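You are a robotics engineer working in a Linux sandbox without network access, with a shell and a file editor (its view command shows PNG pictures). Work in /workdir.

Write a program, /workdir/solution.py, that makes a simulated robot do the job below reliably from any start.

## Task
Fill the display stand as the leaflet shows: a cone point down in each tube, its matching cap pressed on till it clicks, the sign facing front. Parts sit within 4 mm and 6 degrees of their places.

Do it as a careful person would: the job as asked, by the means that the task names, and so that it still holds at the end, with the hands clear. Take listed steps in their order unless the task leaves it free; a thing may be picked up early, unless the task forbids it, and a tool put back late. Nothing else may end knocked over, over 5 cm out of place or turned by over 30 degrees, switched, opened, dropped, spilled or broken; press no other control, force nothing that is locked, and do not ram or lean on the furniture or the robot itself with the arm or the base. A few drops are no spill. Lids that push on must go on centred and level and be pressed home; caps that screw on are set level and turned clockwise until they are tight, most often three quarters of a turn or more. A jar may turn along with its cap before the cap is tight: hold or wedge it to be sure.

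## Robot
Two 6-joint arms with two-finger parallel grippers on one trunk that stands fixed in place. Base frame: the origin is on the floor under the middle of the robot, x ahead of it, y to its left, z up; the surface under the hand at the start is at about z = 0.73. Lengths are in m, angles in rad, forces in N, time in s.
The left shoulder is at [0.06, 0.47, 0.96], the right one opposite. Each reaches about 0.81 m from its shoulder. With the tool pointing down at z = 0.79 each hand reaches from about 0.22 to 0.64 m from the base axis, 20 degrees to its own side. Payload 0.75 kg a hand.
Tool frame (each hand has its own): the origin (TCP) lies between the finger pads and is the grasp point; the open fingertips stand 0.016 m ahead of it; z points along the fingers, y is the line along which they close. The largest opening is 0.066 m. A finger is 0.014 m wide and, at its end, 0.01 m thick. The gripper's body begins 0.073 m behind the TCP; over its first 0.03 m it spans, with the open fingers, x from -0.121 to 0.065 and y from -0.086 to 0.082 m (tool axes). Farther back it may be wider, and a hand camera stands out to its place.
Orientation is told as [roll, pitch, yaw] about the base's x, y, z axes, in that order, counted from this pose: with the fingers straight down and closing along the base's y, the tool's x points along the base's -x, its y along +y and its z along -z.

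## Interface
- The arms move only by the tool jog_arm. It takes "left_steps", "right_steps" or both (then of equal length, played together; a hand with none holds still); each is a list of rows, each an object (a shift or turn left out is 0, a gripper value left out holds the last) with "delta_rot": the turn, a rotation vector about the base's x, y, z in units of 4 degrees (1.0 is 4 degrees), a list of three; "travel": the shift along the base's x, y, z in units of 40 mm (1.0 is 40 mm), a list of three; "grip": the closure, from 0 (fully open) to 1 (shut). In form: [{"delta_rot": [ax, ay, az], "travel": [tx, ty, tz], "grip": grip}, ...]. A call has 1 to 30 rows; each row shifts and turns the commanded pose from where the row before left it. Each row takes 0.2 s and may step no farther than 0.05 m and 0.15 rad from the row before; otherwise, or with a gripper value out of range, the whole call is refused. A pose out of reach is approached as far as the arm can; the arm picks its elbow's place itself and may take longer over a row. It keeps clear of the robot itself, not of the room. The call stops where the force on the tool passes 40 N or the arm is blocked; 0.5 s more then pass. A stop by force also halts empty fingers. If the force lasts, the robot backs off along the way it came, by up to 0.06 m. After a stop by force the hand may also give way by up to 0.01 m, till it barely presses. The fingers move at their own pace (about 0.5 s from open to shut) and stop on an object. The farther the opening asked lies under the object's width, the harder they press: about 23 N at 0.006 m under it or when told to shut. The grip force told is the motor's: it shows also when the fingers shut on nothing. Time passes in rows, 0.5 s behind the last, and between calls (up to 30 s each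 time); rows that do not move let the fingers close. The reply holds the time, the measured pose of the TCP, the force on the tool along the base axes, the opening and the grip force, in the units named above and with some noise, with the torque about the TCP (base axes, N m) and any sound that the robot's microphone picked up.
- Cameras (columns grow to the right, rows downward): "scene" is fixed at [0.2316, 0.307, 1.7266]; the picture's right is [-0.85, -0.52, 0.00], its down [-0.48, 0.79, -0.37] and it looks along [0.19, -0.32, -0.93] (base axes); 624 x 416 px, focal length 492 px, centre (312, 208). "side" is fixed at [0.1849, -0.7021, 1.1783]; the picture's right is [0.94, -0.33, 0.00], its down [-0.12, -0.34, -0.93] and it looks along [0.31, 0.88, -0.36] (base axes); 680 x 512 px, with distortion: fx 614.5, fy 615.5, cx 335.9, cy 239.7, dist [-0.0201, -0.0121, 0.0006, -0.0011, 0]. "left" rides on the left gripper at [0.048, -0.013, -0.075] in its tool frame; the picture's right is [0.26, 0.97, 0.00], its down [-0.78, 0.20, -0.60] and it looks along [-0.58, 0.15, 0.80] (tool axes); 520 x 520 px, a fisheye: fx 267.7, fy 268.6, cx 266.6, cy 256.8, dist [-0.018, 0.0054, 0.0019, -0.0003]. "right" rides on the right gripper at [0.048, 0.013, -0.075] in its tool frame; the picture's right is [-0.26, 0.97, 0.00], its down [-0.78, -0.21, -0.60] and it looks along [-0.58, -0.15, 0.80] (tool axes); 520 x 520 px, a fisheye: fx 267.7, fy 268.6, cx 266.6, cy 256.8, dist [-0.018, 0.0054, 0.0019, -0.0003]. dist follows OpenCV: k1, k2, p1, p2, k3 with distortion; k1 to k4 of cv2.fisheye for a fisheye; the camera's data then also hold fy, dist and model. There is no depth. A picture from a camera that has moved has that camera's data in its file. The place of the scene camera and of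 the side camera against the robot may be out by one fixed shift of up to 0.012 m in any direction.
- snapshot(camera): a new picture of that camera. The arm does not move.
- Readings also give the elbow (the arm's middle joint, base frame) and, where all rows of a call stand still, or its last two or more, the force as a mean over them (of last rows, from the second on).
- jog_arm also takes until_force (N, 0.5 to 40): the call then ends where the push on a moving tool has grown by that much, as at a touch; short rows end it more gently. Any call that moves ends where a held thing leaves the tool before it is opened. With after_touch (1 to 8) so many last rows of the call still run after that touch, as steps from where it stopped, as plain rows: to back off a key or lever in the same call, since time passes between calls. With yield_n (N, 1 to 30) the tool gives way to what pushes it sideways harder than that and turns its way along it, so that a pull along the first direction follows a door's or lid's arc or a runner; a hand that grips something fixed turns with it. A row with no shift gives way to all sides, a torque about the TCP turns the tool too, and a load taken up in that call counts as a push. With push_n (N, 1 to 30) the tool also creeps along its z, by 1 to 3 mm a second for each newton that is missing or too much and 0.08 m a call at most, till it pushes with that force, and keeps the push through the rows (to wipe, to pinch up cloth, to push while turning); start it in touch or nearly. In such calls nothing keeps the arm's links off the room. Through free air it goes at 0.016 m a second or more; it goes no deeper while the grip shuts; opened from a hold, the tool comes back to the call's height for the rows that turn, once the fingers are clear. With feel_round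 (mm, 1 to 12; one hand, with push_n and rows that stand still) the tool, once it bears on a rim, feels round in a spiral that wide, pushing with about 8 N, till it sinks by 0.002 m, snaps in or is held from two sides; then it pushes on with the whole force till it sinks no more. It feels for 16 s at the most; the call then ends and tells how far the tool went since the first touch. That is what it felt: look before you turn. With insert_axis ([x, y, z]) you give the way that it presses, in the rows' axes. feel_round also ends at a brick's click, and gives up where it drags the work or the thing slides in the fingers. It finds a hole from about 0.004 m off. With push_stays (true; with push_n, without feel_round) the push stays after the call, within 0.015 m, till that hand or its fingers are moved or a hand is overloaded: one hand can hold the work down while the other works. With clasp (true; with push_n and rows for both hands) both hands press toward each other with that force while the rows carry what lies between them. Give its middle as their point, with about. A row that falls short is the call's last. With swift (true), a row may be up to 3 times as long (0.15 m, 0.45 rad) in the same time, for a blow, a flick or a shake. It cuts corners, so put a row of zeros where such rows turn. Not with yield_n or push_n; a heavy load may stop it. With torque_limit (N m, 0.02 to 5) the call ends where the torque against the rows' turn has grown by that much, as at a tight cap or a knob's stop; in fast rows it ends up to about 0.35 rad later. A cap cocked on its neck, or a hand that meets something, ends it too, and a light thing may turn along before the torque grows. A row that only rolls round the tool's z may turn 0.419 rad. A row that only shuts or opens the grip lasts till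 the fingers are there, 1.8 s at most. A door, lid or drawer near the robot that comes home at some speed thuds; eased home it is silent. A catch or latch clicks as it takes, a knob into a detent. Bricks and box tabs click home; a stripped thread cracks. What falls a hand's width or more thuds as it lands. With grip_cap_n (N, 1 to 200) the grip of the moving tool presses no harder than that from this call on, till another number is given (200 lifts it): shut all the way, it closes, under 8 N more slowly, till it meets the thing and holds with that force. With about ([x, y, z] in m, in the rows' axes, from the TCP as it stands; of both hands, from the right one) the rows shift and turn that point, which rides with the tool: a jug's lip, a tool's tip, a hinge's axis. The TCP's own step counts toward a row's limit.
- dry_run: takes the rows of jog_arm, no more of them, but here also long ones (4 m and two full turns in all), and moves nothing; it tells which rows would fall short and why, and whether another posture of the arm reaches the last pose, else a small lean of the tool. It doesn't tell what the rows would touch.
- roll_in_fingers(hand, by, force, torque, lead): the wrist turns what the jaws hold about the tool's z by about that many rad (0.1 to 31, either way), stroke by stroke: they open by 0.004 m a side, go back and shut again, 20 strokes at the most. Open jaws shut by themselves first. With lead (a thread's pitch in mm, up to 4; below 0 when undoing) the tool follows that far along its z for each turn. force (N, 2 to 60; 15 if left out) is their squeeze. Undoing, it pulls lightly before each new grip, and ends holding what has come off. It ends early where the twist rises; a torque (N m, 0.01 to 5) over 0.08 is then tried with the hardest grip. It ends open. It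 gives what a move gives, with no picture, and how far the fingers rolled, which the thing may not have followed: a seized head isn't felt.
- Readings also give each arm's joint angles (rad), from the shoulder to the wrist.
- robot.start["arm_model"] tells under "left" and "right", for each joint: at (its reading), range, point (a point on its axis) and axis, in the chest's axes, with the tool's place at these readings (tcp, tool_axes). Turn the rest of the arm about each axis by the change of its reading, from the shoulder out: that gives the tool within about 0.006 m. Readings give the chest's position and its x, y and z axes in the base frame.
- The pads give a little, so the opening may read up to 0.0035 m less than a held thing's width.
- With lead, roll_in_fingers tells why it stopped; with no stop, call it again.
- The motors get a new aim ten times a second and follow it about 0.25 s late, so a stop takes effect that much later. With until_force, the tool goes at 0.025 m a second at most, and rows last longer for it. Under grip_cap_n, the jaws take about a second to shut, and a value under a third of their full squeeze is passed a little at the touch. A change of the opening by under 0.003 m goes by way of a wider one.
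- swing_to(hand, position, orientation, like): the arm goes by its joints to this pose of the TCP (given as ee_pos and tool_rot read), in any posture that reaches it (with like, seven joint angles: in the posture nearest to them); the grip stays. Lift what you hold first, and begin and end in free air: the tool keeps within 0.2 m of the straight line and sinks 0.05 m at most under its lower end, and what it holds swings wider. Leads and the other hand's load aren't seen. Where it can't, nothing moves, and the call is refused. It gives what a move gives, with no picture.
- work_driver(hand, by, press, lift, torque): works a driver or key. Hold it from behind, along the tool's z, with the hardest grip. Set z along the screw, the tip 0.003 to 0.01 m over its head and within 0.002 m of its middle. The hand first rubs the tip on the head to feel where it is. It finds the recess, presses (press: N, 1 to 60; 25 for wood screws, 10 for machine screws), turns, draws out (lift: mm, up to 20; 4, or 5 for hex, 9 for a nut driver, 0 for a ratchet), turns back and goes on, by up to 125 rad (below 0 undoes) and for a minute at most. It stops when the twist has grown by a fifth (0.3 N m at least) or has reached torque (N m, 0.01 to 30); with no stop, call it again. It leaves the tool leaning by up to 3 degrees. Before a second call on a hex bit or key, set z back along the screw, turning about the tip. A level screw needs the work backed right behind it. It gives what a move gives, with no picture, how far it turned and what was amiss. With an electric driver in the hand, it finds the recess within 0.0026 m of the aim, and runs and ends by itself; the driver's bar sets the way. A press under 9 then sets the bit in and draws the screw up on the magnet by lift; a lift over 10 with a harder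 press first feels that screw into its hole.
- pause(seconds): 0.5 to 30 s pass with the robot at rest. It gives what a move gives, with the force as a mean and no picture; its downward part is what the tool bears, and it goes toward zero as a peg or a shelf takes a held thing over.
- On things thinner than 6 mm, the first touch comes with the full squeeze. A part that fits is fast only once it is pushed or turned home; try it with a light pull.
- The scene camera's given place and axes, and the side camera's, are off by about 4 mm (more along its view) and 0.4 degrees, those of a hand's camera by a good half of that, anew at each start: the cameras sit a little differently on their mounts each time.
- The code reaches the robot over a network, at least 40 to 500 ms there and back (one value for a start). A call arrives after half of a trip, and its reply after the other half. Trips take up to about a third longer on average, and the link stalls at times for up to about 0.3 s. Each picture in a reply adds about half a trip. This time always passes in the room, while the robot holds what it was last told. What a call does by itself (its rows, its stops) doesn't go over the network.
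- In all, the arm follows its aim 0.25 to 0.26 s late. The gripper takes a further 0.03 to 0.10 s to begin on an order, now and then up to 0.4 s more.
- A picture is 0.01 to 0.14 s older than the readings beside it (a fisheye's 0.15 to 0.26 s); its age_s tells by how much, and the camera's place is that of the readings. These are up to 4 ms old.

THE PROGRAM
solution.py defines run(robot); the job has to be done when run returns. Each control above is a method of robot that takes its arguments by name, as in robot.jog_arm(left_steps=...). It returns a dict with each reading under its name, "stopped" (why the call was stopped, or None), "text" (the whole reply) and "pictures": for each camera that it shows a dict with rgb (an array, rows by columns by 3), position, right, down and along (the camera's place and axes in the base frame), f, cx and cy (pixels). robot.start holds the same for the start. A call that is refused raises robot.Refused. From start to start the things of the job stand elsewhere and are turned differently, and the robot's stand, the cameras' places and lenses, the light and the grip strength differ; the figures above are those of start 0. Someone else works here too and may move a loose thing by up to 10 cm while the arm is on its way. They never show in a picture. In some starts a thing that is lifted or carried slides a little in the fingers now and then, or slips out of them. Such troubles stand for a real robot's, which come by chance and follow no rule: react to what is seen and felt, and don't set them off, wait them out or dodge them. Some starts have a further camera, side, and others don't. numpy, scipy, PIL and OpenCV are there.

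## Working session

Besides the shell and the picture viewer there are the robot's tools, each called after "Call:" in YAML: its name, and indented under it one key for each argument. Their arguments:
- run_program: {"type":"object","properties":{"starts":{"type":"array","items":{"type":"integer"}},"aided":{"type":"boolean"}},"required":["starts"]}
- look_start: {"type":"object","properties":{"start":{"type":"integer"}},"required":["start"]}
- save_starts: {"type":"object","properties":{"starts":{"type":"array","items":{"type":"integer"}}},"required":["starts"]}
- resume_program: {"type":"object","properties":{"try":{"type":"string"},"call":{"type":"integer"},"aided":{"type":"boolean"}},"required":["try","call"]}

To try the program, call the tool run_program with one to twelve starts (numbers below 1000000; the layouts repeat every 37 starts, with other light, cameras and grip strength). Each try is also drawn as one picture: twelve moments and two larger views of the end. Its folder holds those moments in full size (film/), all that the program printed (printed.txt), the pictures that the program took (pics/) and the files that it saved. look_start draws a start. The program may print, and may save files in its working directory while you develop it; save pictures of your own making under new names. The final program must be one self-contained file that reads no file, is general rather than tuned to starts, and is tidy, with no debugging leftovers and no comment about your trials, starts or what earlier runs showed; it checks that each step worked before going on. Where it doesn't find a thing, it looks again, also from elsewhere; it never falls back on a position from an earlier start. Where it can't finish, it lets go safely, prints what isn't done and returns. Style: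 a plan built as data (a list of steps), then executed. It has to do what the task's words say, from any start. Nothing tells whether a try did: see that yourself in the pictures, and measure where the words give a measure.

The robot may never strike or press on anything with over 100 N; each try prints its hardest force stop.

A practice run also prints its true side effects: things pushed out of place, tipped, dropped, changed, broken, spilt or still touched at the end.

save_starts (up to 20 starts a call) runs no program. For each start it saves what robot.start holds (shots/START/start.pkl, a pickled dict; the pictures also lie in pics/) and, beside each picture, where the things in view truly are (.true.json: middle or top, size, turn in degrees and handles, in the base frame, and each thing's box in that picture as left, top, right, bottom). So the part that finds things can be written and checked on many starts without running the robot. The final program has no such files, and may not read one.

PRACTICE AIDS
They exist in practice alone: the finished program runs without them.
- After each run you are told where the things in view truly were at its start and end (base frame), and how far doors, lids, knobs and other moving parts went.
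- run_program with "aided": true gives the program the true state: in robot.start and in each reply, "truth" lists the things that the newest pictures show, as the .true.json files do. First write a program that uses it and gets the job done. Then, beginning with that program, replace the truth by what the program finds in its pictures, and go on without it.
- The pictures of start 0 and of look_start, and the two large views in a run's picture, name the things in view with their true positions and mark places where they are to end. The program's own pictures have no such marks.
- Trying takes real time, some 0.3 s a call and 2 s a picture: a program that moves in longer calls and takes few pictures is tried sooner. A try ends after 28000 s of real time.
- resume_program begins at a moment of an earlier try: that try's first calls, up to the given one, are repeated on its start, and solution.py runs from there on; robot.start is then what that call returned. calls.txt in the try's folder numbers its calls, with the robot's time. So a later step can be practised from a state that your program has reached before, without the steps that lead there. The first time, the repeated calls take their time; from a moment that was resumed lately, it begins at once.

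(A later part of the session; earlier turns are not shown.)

```bash
cd /workdir; cat src/j_job.py
```

```text
from i_cell import *  # DEV

# ---------------------------------------------------------- handling parts

HOLE_DEPTH, SLOT_DEPTH, SLOT_WIDTH, SIGN_THICKNESS = 0.0278, 0.01, 0.0042, 0.003
CONE_IN_TUBE, CAP_ON_TUBE = pose(None, 0.004 * UP), pose(None, 0.108 * UP)
SIGN_IN_STAND = pose(None, [0, -0.049, 0.006])
CONE_PLACES = [(20 * more, pose(None, (0.036 + more) * UP)) for more in (0, 0.012, 0.024, 0.036)]
SIGN_PLACES = [(cost, SIGN_IN_STAND @ pose(rot([lean, 0, 0]), 0.037 * UP) @ pose(None, -0.033 * UP))
               for cost, lean in ((0, 0.0), (0.2, 0.1), (0.5, 0.2), (1.0, 0.3), (2.0, 0.4), (4.0, 0.5))]


def lean_of(T):
    return rotvec(T[:3, :3])[0]


def targets(base, places):
    return [(cost, base.pose() @ place) for cost, place in places]


@dataclass
class Carry:
    """A held part and the place, in another body's axes, that it is on its way to."""
    arm: Arm
    part: Body
    base: Body
    place: np.ndarray

    def aim(self, up=0.0, aside=0.0):
        """The tool pose that has the part this high over its place."""
        return shifted(self.base.pose() @ self.place @ inv(self.part.local_pose()), up * UP + aside)

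    def slant(self):
        """How far the line of sight from the place to the camera goes aside for each length that it rises."""
        way = (self.aim() @ self.arm.hand.lens())[:3, 3] - (self.base.pose() @ self.place)[:3, 3]
        return way * [1, 1, 0] / max(way[2], np.linalg.norm(way[:2]) / 0.7)

    def probes(self, lead):
        """Where to try a part at a mouth. A load pushes the hand aside, so it begins on the side that leads it in."""
        give = self.arm.give(self.part.foot)
        if self.part.shape is SIGN:
            along, across = self.base.pose()[:3, :2].T
            give, across = (give @ across) * across, np.sign(give @ across) * across
            steps = [(0, 0), (0, -1), (1.8, 0), (-1.8, 0), (0, 1), (3.6, 0), (-3.6, 0)]
        else:
            along = unit(self.slant())
            across = np.cross(UP, along)
            steps = [(0, 0), (1.3, 0), (-1.3, 0), (2.6, 0), (0, 1.2), (0, -1.2), (-2.6, 0)]
        return [-lead * give + 0.001 * (a * along + b * across) for a, b in steps]

    def offset(self):
        return self.part.foot - (self.base.pose() @ self.place)[:3, 3]

    def height(self):
        return self.offset()[2]


class Job(Cell):
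    def __init__(self, robot):
        super().__init__(robot)
        self.placed = {}

    def fetch(self, shape, colour, base, places):
        """Get a loose part of this kind into a hand that can bring it to one of some (cost, place) pairs on a base."""
        loose = [p for p in self.parts if p.shape is shape and p.colour == colour and p not in self.placed.values()]
        self.seek([b for b in self.blocks if b is self.stand or any(part.parent is b for part in self.parts)])
        self.seek(loose, any)
        loose = [p for p in loose if isinstance(p.parent, Hand)] or [p for p in loose if p.known]
        cost, part, route = np.inf, None, None
        for plan in (plan_carry, plan_staging if shape is CAP else plan_relay):
            for candidate in loose if cost > 4 else ():
                found = plan(Room(self.world, (candidate,)), candidate, targets(base, places), cost)
                if found[0] < cost:
                    (cost, route), part = found, candidate
        if part is None:
            for candidate in loose:
                if candidate.parent is None:
                    candidate.miss()
            raise Trouble(f"no {loose[0].name} can be brought to its place")
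        trace("note", text=f"fetch {part.name} cost {cost:.2f} " + " > ".join(f"{h.side} tilt {np.degrees(np.arccos(-G[2, 2])):.0f} at {(apply(G, PINCH) * 1000).round()}" if h else f"table {G[:2, 3].round(2)}" for h, G in route))  # DEV
        for hand, G in route:
            if hand is None:
                self.set_down(part, [(0, G)])
            elif not isinstance(part.parent, Hand):
                self.take(self.arms[hand.side], part, G)
            elif part.parent is not hand:
                self.hand_over(self.arms[hand.side], part, G)
        return part

    def free_caps(self):
        """Move aside the caps that would be hard to get at once the tubes stand in the stand."""
        tubes = apply(self.stand.pose(), np.concatenate([seat + 1.05 * TUBE.skin for seat in STAND.seats]))
        rods = [part for part in self.parts if part.shape in (TUBE, CONE)]
        for cap in [part for part in self.parts if part.shape is CAP and part.known]:
            later = Room(self.world, [cap] + rods, more=tubes)
            cost_later = taking_cost(later, CAP, cap.pose()) if cap.parent is None else np.inf
            if cost_later > 2.5:
                spots = [(taking_cost(later, CAP, spot), spot) for _, spot in Room(self.world).free_spots()[:12]]
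                cost, route = plan_carry(Room(self.world, (cap,)), cap, spots)
                trace("note", text=f"free cap at {cap.foot.round(3)}: later {cost_later:.1f} now {cost:.1f}")  # DEV
                if cost < cost_later and cap.parent is None:
                    (hand, G), = route
                    self.take(self.arms[hand.side], cap, G)
                if cap.parent is not None:
                    self.set_down(cap, spots)

    def take(self, arm, part, G):
        """Pick a part up by the grasp G, after looking at it from above."""
        grip, rack = GRIPS[part.shape], part.parent
        self.travel(arm, Room(self.world).raised(part.pose() @ G, hand_solid(grip.to_take)), opening=grip.to_take)
        self.spot(arm, part)
        if arm.hand.pose()[2, 3] > (part.pose() @ G)[2, 3] + 0.06:
            arm.move(shifted(part.pose() @ G, 0.03 * UP))
            self.spot(arm, part)
        T = part.pose() @ G
        arm.move(shifted(T, 0.022 * UP), T, step=[FAST, SLOW])
        arm.settle(T, 0.0015)
        self.shut_on(arm, part, G)
        if rack:
            self.world.loosen(rack.slot, NUDGED)
        T = arm.hand.pose()
        arm.move(shifted(T, 0.03 * UP), Room(self.world).raised(T, self.hulls(arm)), step=[SLOW, FAST])
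        self.feel(part)

    def spot(self, arm, part):
        """Make sure of the place of a part that is to be taken."""
        view = self.observe(arm, part.parent)
        if part.parent is not None:
            self.check(view, part, 0.55)
        elif not self.check(view, part, 0.7):
            self.refind(view, part)

    def shut_on(self, arm, part, G):
        """Shut the jaws on a part: they centre it and set it square to them."""
        arm.jaws(0, GRIPS[part.shape].force)
        if not -0.004 < arm.hand.opening - part.shape.width(G) < 0.002:
            arm.jaws(GRIPS[part.shape].to_take)
            raise Trouble(f"the jaws have missed the {part.name}")
        pinch = apply(inv(arm.hand.pose()) @ part.pose() @ G, PINCH)
        local = shifted(inv(G), (pinch - PINCH) * [1, 0, 1])
        hold(arm.hand, part, local if part.shape is SIGN else spun(local, np.arctan2(-G[0, 1], G[1, 1])), PINCHED)

    def feel(self, part):
        """The jaws' opening must still be the part's width."""
        if part.parent.opening < max(part.shape.width(inv(part.local_pose())) - 0.005, 0.001):
            part.lose()
            raise Trouble(f"the {part.name} has slipped out of the hand")

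    def watch(self, part, focus=None):
        """Feel and see how a held part lies in the fingers; returns the view."""
        self.feel(part)
        view = self.observe(self.arms[part.parent.side], focus)
        track(view, part)
        return view

    def hand_over(self, taker, part, G):
        """Pass a held part to the other hand, in the air between the arms."""
        giver, grip = self.other(taker), GRIPS[part.shape]
        self.watch(part)
        _, T, G = plan_meeting(part.shape, giver.hand, inv(part.local_pose()), taker.hand, G, margin=0.0)
        if G is None:
            raise Trouble("the hands can't meet")
        self.travel(giver, T @ inv(part.local_pose()))
        self.watch(part)
        self.cross(taker, approach(taker.hand, part.pose() @ G)[0], opening=FULL_OPENING)
        leaver = taker
        try:
            for stage in (1, 2):
                if not track(taker.look(), part):
                    raise Trouble(f"the {part.name} is not seen in the other hand")
                taker.move(approach(taker.hand, part.pose() @ G)[stage], step=SLOW, opening=grip.to_take)
            self.shut_on(taker, part, G)
            leaver = giver
        finally:
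            leaver.jaws(grip.to_take)
            leaver.move(backed(leaver.hand.pose(), 0.07), step=2 * SLOW)
        self.park(giver)

    def set_down(self, part, spots):
        """Set a held part down on the best of some (cost, pose) spots of the table."""
        arm, room = self.arms[part.parent.side], Room(self.world)
        _, index, spin = plan_placing(room, arm.hand, part.shape, inv(part.local_pose()), spots, margin=0.0)
        if index is None:
            raise Trouble(f"there is no room to set the {part.name} down")
        place = spun(spots[index][1], spin)
        self.travel(arm, room.raised(place @ inv(part.local_pose()), self.hulls(arm)))
        self.watch(part)
        T = place @ inv(part.local_pose())
        arm.move(shifted(T, 0.012 * UP), shifted(T, -0.002 * UP), step=[FAST, CREEP], touching=True)
        arm.jaws(GRIPS[part.shape].to_let_go)
        part.put(None, place, [0.003, 0.003, 0, 0, 0, 0])
        arm.move(shifted(arm.hand.pose(), 0.035 * UP), step=SLOW)

    def bring(self, part, base, places):
        """Carry a held part over the best of some (cost, place) pairs on a base, as it now lies in the fingers."""
        arm = self.arms[part.parent.side]
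        for _ in range(3):
            room, local = Room(self.world), part.local_pose()
            _, index, spin = plan_placing(room, arm.hand, part.shape, inv(local), targets(base, places), margin=0.0)
            if index is None:
                break
            carry = Carry(arm, part, base, spun(places[index][1], spin))
            self.travel(arm, room.raised(carry.aim(), self.hulls(arm)))
            self.line_up(carry)
            if extent(gap(inv(local), inv(part.local_pose())) * [1, 1, 1, 0.2, 0.2, 0.2]) < 0.004:
                return carry
        raise Trouble(f"the {part.name} has slid in the fingers")

    def line_up(self, carry):
        """Measure the held part and what it goes into."""
        view = self.watch(carry.part, self.stand)
        if carry.base is not self.stand:
            self.check(view, carry.base, 0.6)

    def enter(self, carry, mouth, inside, lead=0.0, slant=0.0):
        """Lower a part past a mouth, which lies this high over its place; try beside it where it catches on the rim."""
        for aside in carry.probes(lead):
            def over(height):
                return carry.aim(mouth + height, aside + height * slant)
            carry.arm.move(over(0.012))
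            self.line_up(carry)
            carry.arm.move(over(0.004), over(max(inside - mouth, -0.01) / 3), carry.aim(inside), step=CREEP, touching=True)
            trace("note", text=f"{carry.part.name} entered {(carry.offset() * 1000).round(1)} mouth {mouth * 1000:.1f} inside {inside * 1000:.1f} aside {(aside * 1000).round(1)} slant {np.round(slant, 2)}")  # DEV
            self.feel(carry.part)
            if carry.height() < (mouth + inside) / 2:
                return
        raise Trouble(f"the {carry.part.name} catches on the rim")

    def sink(self, carry, mouth):
        """Lower a rod, by sight along the line of sight, into a hole whose mouth lies this high over its place."""
        self.enter(carry, mouth, mouth - 0.015, lead=0.0015 * (carry.part.shape is TUBE), slant=carry.slant())
        self.line_up(carry)
        trace("note", text=f"seen {(carry.offset() * 1000).round(1)}")  # DEV
        if np.linalg.norm(carry.offset()[:2]) > TUBE.r_top or carry.height() > mouth - 0.005:
            raise Trouble(f"the {carry.part.name} has missed its hole")
        carry.arm.move(carry.aim(), step=1.5 * SLOW, touching=True)
        trace("note", text=f"down {(carry.offset() * 1000).round(1)}")  # DEV

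    def let_go(self, carry, seat, place):
        """Open the jaws, draw back and note the part in its place."""
        arm, part = carry.arm, carry.part
        arm.jaws(GRIPS[part.shape].to_let_go)
        rest(part, carry.base, place)
        self.placed[part.shape, seat] = part
        self.world.loosen(self.stand.slot, NUDGED)
        arm.move(shifted(arm.hand.pose(), 0.035 * UP), step=SLOW)

    def set_tube(self, seat):
        places = [(0, pose(None, STAND.seats[seat]))]
        carry = self.bring(self.fetch(TUBE, None, self.stand, places), self.stand, places)
        self.sink(carry, HOLE_DEPTH)
        self.let_go(carry, seat, places[0][1])

    def set_cone(self, seat):
        tube = self.placed[TUBE, seat]
        carry = self.bring(self.fetch(CONE, self.colours[seat], tube, CONE_PLACES), tube, CONE_PLACES)
        self.sink(carry, TUBE.height - carry.place[2, 3])
        self.let_go(carry, seat, CONE_IN_TUBE)

    def set_cap(self, seat):
        tube, places = self.placed[TUBE, seat], [(0, CAP_ON_TUBE)]
        carry = self.bring(self.fetch(CAP, self.colours[seat], tube, places), tube, places)
        arm, force = carry.arm, 0
        arm.sounds = ""
        self.enter(carry, TUBE.height - CAP_ON_TUBE[2, 3], 0.002, lead=0.001)
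        while not arm.clicked and force < 25 and carry.height() > -0.006:
            arm.press(carry.aim(), tube.top, force + np.array([1.5, 3.5, 5]))
            force += 5
            trace("note", text=f"press {force}: {(gap(carry.aim(), arm.hand.pose()) * 1000).round(1)} {arm.sounds}")  # DEV
        arm.press(arm.hand.pose(), tube.top, [force / 2, 0, -2])
        if not arm.clicked:
            raise Trouble("the cap has not clicked")
        self.let_go(carry, seat, CAP_ON_TUBE)

    def set_sign(self, seat):
        """The hand leans forward, away from the tubes: the sign's foot goes into the slot aslant, and is then set upright."""
        upright = self.bring(self.fetch(SIGN, None, self.stand, SIGN_PLACES), self.stand, SIGN_PLACES)
        arm, lean = upright.arm, lean_of(upright.place)
        wedged = SLOT_DEPTH - 0.0015 - (SLOT_WIDTH - SIGN_THICKNESS * np.cos(lean)) / np.tan(max(lean, 0.15))
        aslant = SIGN_IN_STAND @ pose(rot([lean, 0, 0]), [0, 0.001 * lean, wedged])
        self.enter(Carry(arm, self.sign, self.stand, aslant), SLOT_DEPTH - wedged, 0.0, lead=0.002)
        T = upright.aim()
        rest(self.sign, self.stand, SIGN_IN_STAND)
        self.placed[SIGN, seat] = self.sign
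        self.erect_sign(arm, T, lean)

    def erect_sign(self, arm, T, lean):
        """Cage the sign's top edge between the fingertips, bring it over the slot by the tool pose T, and let go."""
        arm.jaws(SIGN_THICKNESS + 0.002 + 0.011 * np.tan(lean))
        arm.move(T, step=CREEP / 2)
        arm.jaws(GRIPS[SIGN].to_let_go)
        self.world.loosen(self.stand.slot, NUDGED)
        arm.move(shifted(arm.hand.pose(), 0.03 * UP), step=CREEP)

    def straighten_sign(self, error):
        """Come down astride a sign that lies askew in its slot, and set it right."""
        room = Room(self.world, (self.sign,))
        ends = plan_ends(room, SIGN, targets(self.stand, SIGN_PLACES))
        if not ends:
            raise Trouble("no hand can reach the sign")
        _, hand, G, index = ends[0]
        arm, place = self.arms[hand.side], SIGN_PLACES[index][1]

        def tool(*shift):
            return self.stand.pose() @ shifted(place @ G, np.add(shift, 0.002 * UP))

        astride = -0.03 * error[3]
        self.travel(arm, room.raised(tool(0, astride, 0), self.hulls(arm)), opening=GRIPS[SIGN].to_let_go + 0.003)
        self.observe(arm, self.stand)
        arm.move(tool(0, astride, 0.025))
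        self.observe(arm, self.stand)
        arm.move(tool(0, astride, 0), step=CREEP, touching=True)
        if abs(error[4]) > 0.06:
            arm.jaws(0, force=3)
            arm.move(tool(0.005 * np.sign(error[4]), 0, 0), step=CREEP / 2, touching=True)
        self.erect_sign(arm, tool(0, 0, 0), lean_of(place))

    def measure_sign(self):
        """How far the sign lies from its place, or None: it may lean in the slot, or rest on one of its ends."""
        for view in self.close_views(self.sign, self.stand, tilt=0.1):
            fits = []
            for lean, slope in itertools.product((0, 0.15, -0.15), (0, 0.11, -0.11)):
                local = SIGN_IN_STAND @ pose(rot([lean, slope, 0]), [-0.02 * slope, 0.004 * lean, 0.045 * abs(slope)])
                self.sign.put(self.stand, local, [0.001 + 0.02 * abs(slope), 0.0004, 0.0005, 0.04, 0.01, 0.005])
                sighting = self.world.sight(view, self.sign)
                fits.append((sighting.score - 0.5 * sighting.surprise ** 2 - 30 * abs(slope), local, sighting))
            _, self.sign.local, sighting = max(fits, key=first)
            trace("sight", name="sign in slot", sighting=sighting, slot=self.sign.slot)  # DEV
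            if len(sighting.hits) >= 60 and sighting.share > 0.6:
                self.world.accept(sighting)
                return gap(SIGN_IN_STAND, self.sign.local_pose())
        return None

    def sign_stands(self):
        for _ in range(4):
            error = self.measure_sign()
            trace("note", text=f"sign error {None if error is None else (error * 1000).round(1)}")  # DEV
            if error is None or np.abs(error[3:5]).max() < 0.06:
                return error is not None
            self.straighten_sign(error)
        raise Trouble("the sign won't stand upright")

    def is_seen(self, part):
        """Whether a part shows in its place on the stand, from where the nearer hand is or else from other sides."""
        here = self.observe(self.arms_near(part)[0], self.stand)
        return any(self.check(view, part, 0.55) or (part.shape is CONE and cone_colour(view, part) == part.colour)
                   for view in itertools.chain([here], self.close_views(part, self.stand, tilt=0.5)))

    def install(self, shape, seat):
        """Bring a part of this kind to a seat of the stand, and see that it is there."""
        if (shape, seat) not in self.placed:
            {TUBE: self.set_tube, CONE: self.set_cone, CAP: self.set_cap, SIGN: self.set_sign}[shape](seat)
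        self.seek([self.stand])
        part = self.placed[shape, seat]
        if not (self.sign_stands() if shape is SIGN else self.is_seen(part)):
            self.placed.pop((shape, seat)).lose()
            raise Trouble(f"the {part.name} is not in its place")

    def seat_order(self, side):
        """The lower tier before the upper, each from the far end, so that the hand passes over the least."""
        far = np.linalg.norm(apply(self.stand.pose(), STAND.seats) - SHOULDER[side], axis=1)
        return sorted(range(len(far)), key=lambda seat: (STAND.seats[seat, 2], -far[seat]))

    def recover(self):
        for arm in self.arms.values():
            with contextlib.suppress(Trouble):
                self.rise(arm)

    def empty_hands(self):
        for part in self.parts:
            if isinstance(part.parent, Hand):
                self.set_down(part, Room(self.world).free_spots())


# ---------------------------------------------------------------- the plan

ATTEMPTS = 5


@dataclass
class Step:
    label: str
    action: object
    args: tuple = ()


def opening_steps(job):
    return [Step("find the things and read the leaflet", job.survey)] + [
        Step(f"learn the {side} arm's errors", job.calibrate, (side,)) for side in ("right", "left")]


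def filling_steps(job):
    colours = job.colours
    return ([Step("clear the caps from round the stand", job.free_caps)]
            + [Step(f"stand a tube in hole {k + 1}", job.install, (TUBE, k)) for k in job.seat_order("left")]
            + [Step("tell the cones' colours", job.sort_cones)]
            + [Step(f"put a {colours[k]} cone in tube {k + 1}", job.install, (CONE, k)) for k in job.seat_order("right")]
            + [Step(f"press a {colours[k]} cap on tube {k + 1}", job.install, (CAP, k)) for k in job.seat_order("left")]
            + [Step("tell the sign's front", job.read_sign), Step("stand the sign in its slot", job.install, (SIGN, 0))])


def closing_steps(job):
    return [Step("set down what is still held", job.empty_hands), Step("take the hands clear", job.park_both)]


def attempt(job, step):
    """Try a step till it has worked; False where it never does."""
    trace("note", text="== " + step.label)  # DEV
    for _ in range(ATTEMPTS):
        try:
            step.action(*step.args)
            return True
        except (Trouble, np.linalg.LinAlgError) as trouble:
            print(f"{step.label}: {trouble}")
            trace("note", text=f"TROUBLE {trouble}")  # DEV
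            job.recover()
    return False


def execute(job, steps):
    """Take steps in their order, up to one that can't be done; returns those that are left."""
    return list(itertools.dropwhile(lambda step: attempt(job, step), steps))


def run(robot):
    job = Job(robot)
    left = execute(job, opening_steps(job))
    left = left + [Step("fill the stand", None)] if left else execute(job, filling_steps(job))
    left += [step for step in closing_steps(job) if not attempt(job, step)]
    print("not done: " + "; ".join(step.label for step in left) if left else "done")
```

```bash
cd /workdir; cat src/e_world.py src/f_find.py
```

```text
from d_shapes import *  # DEV

# ------------------------------------------------------ what is known of the room
#
# One Gaussian state holds the errors of both arms' readings and of every body's place.
# Each outline that is fitted to a picture narrows it.


class Body:
    """A thing whose pose is told in its parent's axes (None: the room's). It has no place till it is put."""

    def __init__(self, world, name, shape, colour=None):
        self.world, self.name, self.shape, self.colour = world, name, shape, colour
        self.slot = world.allot(np.ones(6))
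        self.parent = self.local = self.pivot = None
        self.last_seen, self.not_at = None, []
        world.things.append(self)

    def put(self, parent, local, doubt, pivot=(0, 0, 0)):
        """Give the body a place, in doubt by shifts along its own axes and turns about the pivot."""
        self.parent, self.local, self.pivot = parent, local, np.array(pivot, float)
        self.world.reset(self.slot, np.maximum(doubt, 1e-5))

    def lose(self):
        if self.known:
            self.last_seen = self.pose()
        self.parent = self.local = None

    def miss(self):
        """Give up a place that has proved wrong."""
        self.not_at.append(self.foot)
        self.lose()

    @property
    def known(self):
        return self.local is not None and (not isinstance(self.parent, Body) or self.parent.known)

    def local_pose(self, x=None):
        if self.local is None:
            raise Trouble(f"the place of the {self.name} is not known")
        error = (self.world.x if x is None else x)[self.slot]
        R = rot(error[3:])
        return self.local @ pose(R, error[:3] + self.pivot - R @ self.pivot)

    def pose(self, x=None):
        return self.local_pose(x) if self.parent is None else self.parent.pose(x) @ self.local_pose(x)

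    def slots(self):
        return self.slot if self.parent is None else np.r_[self.slot, self.parent.slots()]

    @property
    def foot(self):
        return self.pose()[:3, 3]

    @property
    def top(self):
        return apply(self.pose(), self.shape.height * UP)


class Hand:
    """Where a tool and its camera truly are, given the joints' readings."""

    def __init__(self, world, side):
        self.world, self.side = world, side
        self.offsets = world.allot([0.012, 0.015, 0.015, 0.05, 0.05, 0.05])
        self.sag = world.allot([0.002] * 4)
        self.base = world.allot([0.002, 0.002, 0.003, 0.008, 0.008, 0.001])
        self.mount = world.allot([0.002] * 3 + [0.003] * 3)
        self.stray_doubt = np.array([0.0006] * 3 + [0.002] * 3)
        self.stray = world.allot(self.stray_doubt)
        self.q, self.torques, self.opening, self.seen_at = np.zeros(6), np.zeros(6), FULL_OPENING, np.eye(4)

    def read(self, q):
        self.q, self.torques = q, weight_torques(self.side, q)

    def pose(self, x=None, q=None):
        x = self.world.x if x is None else x
        q, torques = (self.q, self.torques) if q is None else (q, weight_torques(self.side, q))
        q = q + x[self.offsets]
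        q[1:5] += x[self.sag] * torques[1:5]
        T = shifted(forward(self.side, q), -SHOULDER[self.side])
        T = shifted(pose(rot(x[self.base][3:]), x[self.base][:3]) @ T, SHOULDER[self.side])
        return nudged(T, x[self.stray])

    def slots(self):
        return np.r_[self.offsets, self.sag, self.base, self.stray]

    def balls(self):
        """The centres and radii of balls that roughly cover the arm."""
        places = chain(self.side, self.q)[1]
        links = np.concatenate([np.linspace(places[1], places[2], 9), np.linspace(places[2], places[4], 9)])
        return np.r_[links, apply(self.pose(), HAND_BALLS[:, :3])], np.r_[[0.045] * 18, HAND_BALLS[:, 3]]

    def lens(self, x=None):
        return nudged(CAMERA_MOUNT[self.side], (self.world.x if x is None else x)[self.mount])

    def joints_for(self, T, near=None):
        """The readings at which the tool truly has this pose; None where it is out of reach."""
        q = inverse(self.side, T, near)
        for _ in range(3):
            if q is not None:
                q = inverse(self.side, T @ inv(self.pose(q=q)) @ forward(self.side, q), near)
        return q

    def wander(self):
        """What the model leaves unexplained holds only near the pose at which it was seen."""
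        T = forward(self.side, self.q)
        way = gap(self.seen_at, T)
        kept = 0.97 * np.exp(-np.linalg.norm(way[:3]) / 0.15 - np.linalg.norm(way[3:]) / 0.8)
        self.world.fade(self.stray, kept, self.stray_doubt)
        self.seen_at = T


class View:
    """A picture from a camera that is fixed in the room, whose place is in doubt by the state's slot."""

    is_fixed = True

    def __init__(self, world, picture, slot):
        self.world, self.picture, self.slot = world, picture, slot
        self.mask = np.zeros((picture.height, picture.width), np.uint8)
        self.mask_arms(world.hands.values())

    def camera(self, x=None):
        return nudged(self.picture.T, (self.world.x if x is None else x)[self.slot])

    def slots(self):
        return self.slot

    def mask_arms(self, hands):
        back = inv(self.camera())
        for hand in hands:
            centres, radii = hand.balls()
            centres = apply(back, centres)
            for centre, radius, px in zip(centres, radii, self.picture.pixels(centres)):
                if centre[2] > 0.02:
                    size = self.picture.focal[0] * radius / np.linalg.norm(centre)
                    cv2.circle(self.mask, (int(px[0]), int(px[1])), int(size) + 2, 1, -1)

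    def clear(self, P):
        """Which points of the room are in the picture and not behind the robot."""
        px = self.picture.project(self.camera(), P)
        return in_frame(self.picture, px) & (read_at(self.mask, px) == 0)

    @cached_property
    def tones(self):
        """The logarithms of the picture's colours, counted from the grey of the table."""
        tones = np.log(cv2.GaussianBlur(self.picture.rgb.astype(np.float32), (0, 0), 0.6) + 4)
        table = lattice((0.22, -0.4), (0.7, 0.5), TABLE, 0.01)
        table = table[self.clear(table)]
        if len(table) < 50:
            return tones - np.median(tones)
        found = read_at(tones, self.picture.project(self.camera(), table))
        light = found.mean(1)
        return tones - np.median(found[light >= np.percentile(light, 40)], 0)

    def tones_at(self, P):
        return read_at(self.tones, self.picture.project(self.camera(), P))


class HandView(View):
    """A picture from a hand's camera."""

    is_fixed = False

    def __init__(self, hand, picture):
        self.world, self.hand, self.picture = hand.world, hand, picture
        self.mask = np.zeros((picture.height, picture.width), np.uint8)
        for hull in hand_hulls(hand.opening)[:4]:
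            between = np.linspace(0, 1, 5)[:, None, None, None]
            cloud = (hull[:, None] * between + hull[None] * (1 - between)).reshape(-1, 3)
            cv2.fillConvexPoly(self.mask, cv2.convexHull(picture.project(hand.lens(), cloud).astype(np.int32)), 1)
        self.mask[465:] = 1
        self.mask = cv2.dilate(self.mask, np.ones((5, 5)))
        self.mask_arms(other for other in self.world.hands.values() if other is not hand)

    def camera(self, x=None):
        return self.hand.pose(x) @ self.hand.lens(x)

    def slots(self):
        return np.r_[self.hand.slots(), self.hand.mount]


@dataclass
class Sighting:
    """A fitted outline in the camera's axes, its points in the body's own, and the state that would follow from it."""
    x: np.ndarray
    P: np.ndarray
    hits: np.ndarray
    outline: np.ndarray
    points: np.ndarray
    surprise: float

    @property
    def share(self):
        return float(self.hits.mean()) if len(self.hits) else 0.0

    @property
    def score(self):
        return len(self.hits) * (self.share - 0.6)

    def stressing(self, chosen):
        """The share of the outline that was found, with some chosen samples counting for half."""
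        return (self.share + self.hits[chosen].mean()) / 2 if chosen.sum() > 3 and len(self.hits) else self.share

    @property
    def foot(self):
        return self.points[:len(self.hits), 2] < 0.002

    @property
    def foot_share(self):
        return self.stressing(self.foot)

    @property
    def contour_share(self):
        points, along = self.outline[:, 0], self.outline[:, 1]
        sides = unit(np.cross(points, along)) @ points.T
        return self.stressing(np.all(sides > -2e-4, 1) | np.all(sides < 2e-4, 1))


class World:
    def __init__(self):
        self.x, self.P = np.zeros(0), np.zeros((0, 0))
        self.things = []
        self.hands = {side: Hand(self, side) for side in SIDE}

    @property
    def bodies(self):
        return [body for body in self.things if body.known]

    def allot(self, doubt):
        slot = len(self.x) + np.arange(len(doubt))
        self.x, self.P = np.pad(self.x, (0, len(doubt))), np.pad(self.P, (0, len(doubt)))
        self.reset(slot, doubt)
        return slot

    def fade(self, slot, kept, doubt):
        self.x[slot] *= kept
        self.P[slot] *= kept
        self.P[:, slot] *= kept
        self.P[slot, slot] += (1 - kept ** 2) * np.square(doubt)

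    def reset(self, slot, doubt):
        self.fade(slot, 0.0, doubt)

    def loosen(self, slot, doubt):
        self.P[slot, slot] += np.square(doubt)

    def accept(self, sighting):
        self.x, self.P = sighting.x, sighting.P

    def hidden(self, eye, P, subject):
        """Which points of a body lie behind another. Cones show through the tubes, and tubes round the cones."""
        out = np.zeros(P.shape[:-1], bool)
        for body in self.bodies:
            if body is not subject and {body.shape, subject.shape} != {TUBE, CONE}:
                back = inv(body.pose())
                out |= body.shape.hides(apply(back, eye), apply(back, P))
        return out

    def linearise(self, relation, slots):
        """The covariance of a pose that depends on the state, and the state's best answer to a change in it."""
        slots, T = np.unique(slots), relation(self.x)
        H = np.zeros((6, len(self.x)))
        for k in slots:
            x = self.x.copy()
            x[k] += 1e-6
            moved_T = relation(x)
            turn = moved_T[:3, :3] @ T[:3, :3].T
            H[:, k] = np.r_[moved_T[:3, 3] - T[:3, 3], turn[2, 1], turn[0, 2], turn[1, 0]] / 1e-6
        cov = H @ self.P @ H.T + 1e-11 * np.eye(6)
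        return cov, np.linalg.solve(cov, H @ self.P).T

    def pin(self, view, body, doubt):
        """Tie a body's place on the table to where a view shows it, so that it shares the camera's error."""
        camera = view.camera()
        cov, gain = self.linearise(lambda x: camera @ inv(view.camera(x)) @ body.pose(x), np.r_[view.slots(), body.slot])
        info = np.diag(np.array([1 / doubt[0], 1 / doubt[0], 0, 0, 0, 1 / doubt[1]]) ** 2)
        self.P -= gain @ (cov - np.linalg.inv(np.linalg.inv(cov) + info)) @ gain.T

    def fit(self, picture, relation, slots, outline_at, faint, sample_noise=1.0):
        """Fit an outline, whose pose in the camera's axes is relation(state)."""
        cov, gain = self.linearise(relation, slots)

        def select(y):
            outline = outline_at(self.x + gain @ y)
            return lambda z: moved(relation(self.x + gain @ z), outline)

        fits = [fit_outline(picture, select, y, cov, (5, 2.5), faint, sample_noise)
                for y in first_guesses(picture, select, cov, faint)]
        best = max(fits, key=lambda f: f.hits.sum() - 0.5 * f.x @ np.linalg.solve(cov, f.x))
        x, P = self.x + gain @ best.x, self.P - gain @ (cov - best.cov) @ gain.T
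        surprise = float(np.sqrt(best.x @ np.linalg.solve(cov, best.x)))
        return Sighting(x, P, best.hits, best.outline, apply(inv(relation(x)), best.outline[:, 0]), surprise)

    def sight(self, view, body):
        """Fit a body's outline to a view."""

        def outline_at(x):
            T, camera = body.pose(x), view.camera(x)
            outline = body.shape.outline(apply(inv(T), camera[:3, 3]))
            P = apply(view.camera() @ inv(camera) @ T, outline[:, 0])
            return outline[view.clear(P) & ~self.hidden(camera[:3, 3], apply(T, outline[:, 0]), body)]

        return self.fit(view.picture, lambda x: inv(view.camera(x)) @ body.pose(x),
                        np.r_[view.slots(), body.slots()], outline_at, body.shape.faint)

    def sight_fingers(self, view):
        hand = view.hand
        outline = finger_outline(hand.lens()[:3, 3], hand.opening)
        return self.fit(view.picture, lambda x: inv(hand.lens(x)), hand.mount, lambda x: outline, 0.1, 0.7)


def first_guesses(picture, select, cov, faint, count=3):
    """Where the doubt spans many pixels, search it on a grid and return the likeliest starts for a fit."""
    place = select(np.zeros(6))
    outline = place(np.zeros(6))
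    if len(outline) < 4:
        return [np.zeros(6)]
    thin = slice(None, None, 1 + len(outline) // 120)
    px = picture.pixels(outline[thin, 0])
    normal = unit(picture.pixels(outline[thin, 0] + 1e-4 * outline[thin, 1]) - px)[:, ::-1] * [1, -1]
    root = np.linalg.cholesky(cov)
    J = np.stack([(picture.pixels(place(1e-3 * c)[thin, 0]) - px) / 1e-3 for c in root.T], -1)
    _, spans, ways = np.linalg.svd(np.einsum("ni,nik->nk", normal, J) / np.sqrt(len(px)), full_matrices=False)
    wide = int(min(np.sum(spans > 1.2), 3))
    if wide == 0:
        return [np.zeros(6)]
    step = max(1.5, (np.prod(7 * spans[:wide]) / 20000) ** (1 / wide))
    axes = [np.arange(-int(3.5 * s / step), int(3.5 * s / step) + 1) * step / s for s in spans[:wide]]
    grid = np.stack(np.meshgrid(*axes, indexing="ij"), -1)
    soft = cv2.GaussianBlur(np.log(picture.rgb.astype(np.float32) + 25), (0, 0), 0.6 * step + 0.4)
    at = px + np.einsum("nik,...k->...ni", J @ ways[:wide].T, grid)
    across = step * normal
    contrast = np.square(read_at(soft, at + across) - read_at(soft, at - across)).mean(-1) / (4 * faint) ** 2
    score = 0.4 * (contrast / (1 + contrast)).sum(-1) - 0.5 * np.square(grid).sum(-1)
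    peaks = np.argwhere(score == ndimage.maximum_filter(score, 3))
    peaks = peaks[np.argsort(-score[tuple(peaks.T)])[:count]]
    return [root @ ways[:wide].T @ grid[tuple(k)] for k in peaks]
from e_world import *  # DEV

# ----------------------------------------------------------- finding things
#
# A picture is redrawn as seen from straight above, once for each level at which a shape has marks.
# The marks (edges and patches of colour) are then tried at every place and turn.

CELL = 0.0025
WORK_AREA = np.array([(0.16, -0.5), (0.9, 0.56)])
HUES = {"green": 2.41, "brown": 0.47, "yellow": 0.98, "pink": -0.52}
GREYS = {"slate": (-0.55, 0.35), "paper": (0.25, 0.55), "white": (0.3, 1.5)}
COLOURS = ("brown", "white", "pink")
PINCHED = np.array([0.001, 0.0003, 0.001, 0.01, 0.03, 0])
SWUNG = np.array([0.0008, 0.0003, 0.0008, 0.01, 0.04, 0])
SLID = np.array([0.002, 0.0003, 0.006, 0.01, 0.04, 0])
SHIFTS = [(swing, SWUNG, 2) for swing in (0, 0.1, -0.1, 0.2, -0.2, 0.32, -0.32, 0.45, -0.45, 0.6, -0.6)] + [(0, SLID, 9)]


def likeness(tones, colour):
    """How well tones match a named colour, from 0 to 1."""
    red, green, blue = np.moveaxis(tones, -1, 0)
    a, b = red - (green + blue) / 2, 0.866 * (green - blue)
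    light = (red + green + blue) / 3
    if colour == "dark":
        return np.clip(-light / 0.5, 0, 1)
    grey = 1 / (1 + (a * a + b * b) / 0.14 ** 2)
    if colour in HUES:
        return (1 - grey) * np.exp(-np.square(wrap(np.arctan2(b, a) - HUES[colour]) / 0.45))
    level, spread = GREYS[colour]
    return grey * np.exp(-np.square((light - level) / spread))


def colour_at(view, P):
    """The name of the colour that most of these points show, or None."""
    P = P[view.clear(P)]
    if len(P) == 0:
        return None
    tones = view.tones_at(P)
    votes = {colour: np.median(likeness(tones, colour)) for colour in COLOURS}
    best = max(votes, key=votes.get)
    return best if votes[best] > 0.35 else None


def cone_colour(view, cone):
    P = apply(cone.pose(), np.outer(np.linspace(0.06, 0.1, 9), UP))
    return colour_at(view, P[~view.world.hidden(view.camera()[:3, 3], P, cone)])


def print_share(view, sign, side):
    """The share of one of the sign's faces that is darker than what lies round it."""
    x, z = np.meshgrid(np.arange(-0.038, 0.0385, 0.0005), np.arange(0.012, 0.0385, 0.0005))
    P = apply(sign.pose(), np.dstack([x, np.full_like(x, side * 0.0015), z]))
    light = view.tones_at(P).mean(-1)
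    return float(np.mean((cv2.morphologyEx(light, cv2.MORPH_CLOSE, np.ones((15, 15))) - light > 0.1) & view.clear(P)))


class Charts:
    """What a view shows over an area of the table, level by level, apart from the bodies that are known."""

    def __init__(self, view, area):
        self.view, self.charts = view, {}
        self.grid = np.stack(np.meshgrid(*(np.arange(a, b, CELL) for a, b in area.T), indexing="ij"), -1)
        self.taken = view.mask.copy()
        for body in view.world.bodies:
            P = apply(inv(view.camera()) @ body.pose(), body.shape.skin)
            if P[:, 2].min() > 0:
                cv2.fillConvexPoly(self.taken, cv2.convexHull(view.picture.pixels(P).astype(np.int32)), 1)

    def chart(self, level, feature):
        """The match with a colour's name, or with an edge's direction in twelfths of a half turn."""
        if level not in self.charts:
            P = np.dstack([self.grid, np.full(self.grid.shape[:2], TABLE + level)])
            px = self.view.picture.project(self.view.camera(), P).astype(np.float32)
            tones = read_at(self.view.tones, px)
            slopes = [cv2.Sobel(tones, -1, *order, scale=0.125) for order in ((0, 1), (1, 0))]
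            clear = in_frame(self.view.picture, px) & (read_at(self.taken, px) == 0)
            self.charts[level] = {"tones": tones, "slopes": slopes, "clear": clear}
        known = self.charts[level]
        if feature not in known:
            known[feature] = np.where(known["clear"], self.match(known, feature), 0.2).astype(np.float32)
        return known[feature]

    @staticmethod
    def match(known, feature):
        if feature == "white":
            light = known["tones"].mean(-1)
            above = light - cv2.morphologyEx(light, cv2.MORPH_OPEN, np.ones((15, 15)))
            return likeness(known["tones"], feature) * np.clip(above / 0.08, 0, 1)
        if isinstance(feature, str):
            return likeness(known["tones"], feature)
        c, s = np.float32([np.cos(feature * np.pi / 12), np.sin(feature * np.pi / 12)])
        dx, dy = known["slopes"]
        across, along = np.square(c * dy - s * dx).mean(-1), np.square(c * dx + s * dy).mean(-1)
        return across / (across + 2 * along + 0.03 ** 2)


def search(view, edges, patches, turns, area=WORK_AREA, count=3):
    """The best (score, pose) for marks that stand on the table within an area."""
    points = np.concatenate([edges[:, 0]] + [P for _, P in patches])
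    pad = int(np.linalg.norm(points[:, :2], axis=1).max() / CELL) + 2
    charts = Charts(view, area + pad * CELL * np.array([[-1], [1]]))
    rows, columns = np.array(charts.grid.shape[:2]) - 2 * pad

    def mean(P, features):
        total = np.zeros((rows, columns), np.float32)
        for (x, y, z), feature in zip(P, features):
            i, j = pad + round(x / CELL), pad + round(y / CELL)
            total += charts.chart(round(z / 0.004) * 0.004, feature)[i:i + rows, j:j + columns]
        return total / len(P)

    edges = edges[::1 + len(edges) // 100]
    best, best_turn = np.zeros((2, rows, columns), np.float32)
    for turn in turns:
        T = flat_pose(0, 0, turn, 0)
        turned = moved(T, edges)
        directions = np.round(np.arctan2(turned[:, 1, 1], turned[:, 1, 0]) * 12 / np.pi).astype(int) % 12
        score = mean(turned[:, 0], directions.tolist())
        for colour, P in patches:
            score *= np.sqrt(mean(apply(T, P), [colour] * len(P)))
        best_turn[score > best] = turn
        best = np.maximum(best, score)
    peaks = np.argwhere((best == ndimage.maximum_filter(best, 7)) & (best > 0.1))
    peaks = peaks[np.argsort(-best[tuple(peaks.T)])[:count]]
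    return [(float(best[i, j]), flat_pose(*charts.grid[i + pad, j + pad], best_turn[i, j], TABLE)) for i, j in peaks]


def marks(body):
    """The edges, patches and turns by which a body that stands on the table is sought."""
    shape = body.shape
    if shape is CAP:
        top = CAP.height * UP
        return ring(top, CAP.r_top, n=24), [(body.colour, ring(top, 0.006, n=8)[:, 0])] * 2, [0.0]
    return shape.top_edges, shape.patches, np.arange(0, 2 * np.pi / shape.symmetry, np.pi / 36)


def around(point, radius):
    return np.clip(point[:2] + [[-radius], [radius]], *WORK_AREA)


def find(view, body, area=WORK_AREA):
    """Seek a lost body in a view and put it where its outline fits best; of like turns, in the one nearest to its last."""
    world, round_, last_seen = view.world, body.shape is CAP, body.last_seen
    yaw = 0.0 if last_seen is None else yaw_of(last_seen)

    def attempt(T):
        turn = 0.0 if round_ else yaw + wrap(body.shape.symmetry * (yaw_of(T) - yaw)) / body.shape.symmetry
        body.put(None, flat_pose(*T[:2, 3], turn, TABLE), [0.05, 0.05, 0, 0, 0, 0 if round_ else 0.3])
        world.pin(view, body, (0.004, 0.05))
        return world.sight(view, body)

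    rated = []
    for score, T in search(view, *marks(body), area):
        if view.is_fixed and any(np.linalg.norm(T[:2, 3] - spot[:2]) < 0.02 for spot in body.not_at):
            continue
        state = world.x.copy(), world.P.copy()
        sighting = attempt(T)
        rated.append((score * sighting.contour_share * (len(sighting.hits) >= 15 and sighting.contour_share > 0.7), T))
        trace("find", name=body.name, score=score, share=sighting.contour_share, n=len(sighting.hits), T=T)  # DEV
        world.x, world.P = state
    body.lose()
    body.last_seen = last_seen
    rating, T = max(rated, key=first, default=(0, None))
    if rating > (0.45 if round_ else 0.24):
        world.accept(attempt(T))
    return body.known


def hold(hand, part, local, doubt):
    part.put(hand, local, doubt, pivot=apply(inv(local), PINCH))


def track(view, part, knocked=False):
    """Measure how a held part lies in the fingers. A knock swings it easily; that it has slid needs clear proof."""
    world, hand, was = view.world, part.parent, part.local_pose()
    x, P = world.x, world.P

    def rate(sighting):
        swing = rotvec(was[:3, :3].T @ part.local_pose(sighting.x)[:3, :3])[1]
        return sighting.score + np.sum(sighting.hits[sighting.foot] - 0.6) - (15 if knocked else 60) * abs(swing)

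    sighting = world.sight(view, part)
    trace("sight", name=part.name, sighting=sighting, slot=part.slot)  # DEV
    best = rate(sighting), sighting, part.local, part.pivot
    for swing, doubt, proof in SHIFTS:
        if best[1].foot_share > (0.9 if abs(swing) < 0.2 and doubt is SWUNG else 0.8):
            continue
        world.x, world.P = x.copy(), P.copy()
        R = rot([0, swing, 0])
        hold(hand, part, pose(R, PINCH - R @ PINCH) @ was, doubt)
        sighting = world.sight(view, part)
        if rate(sighting) - proof > best[0] and sighting.foot_share > 0.7:
            best = rate(sighting) - proof, sighting, part.local, part.pivot
            trace("sight", name=f"{'SLID' if doubt is SLID else 'SWUNG'} {(gap(was, part.local_pose(sighting.x)) * 1000).round()} " + part.name, sighting=sighting, slot=part.slot)  # DEV
    world.x, world.P = x, P
    _, sighting, part.local, part.pivot = best
    if sighting.foot_share > 0.5:
        world.accept(sighting)
    return sighting.foot_share > 0.5
```

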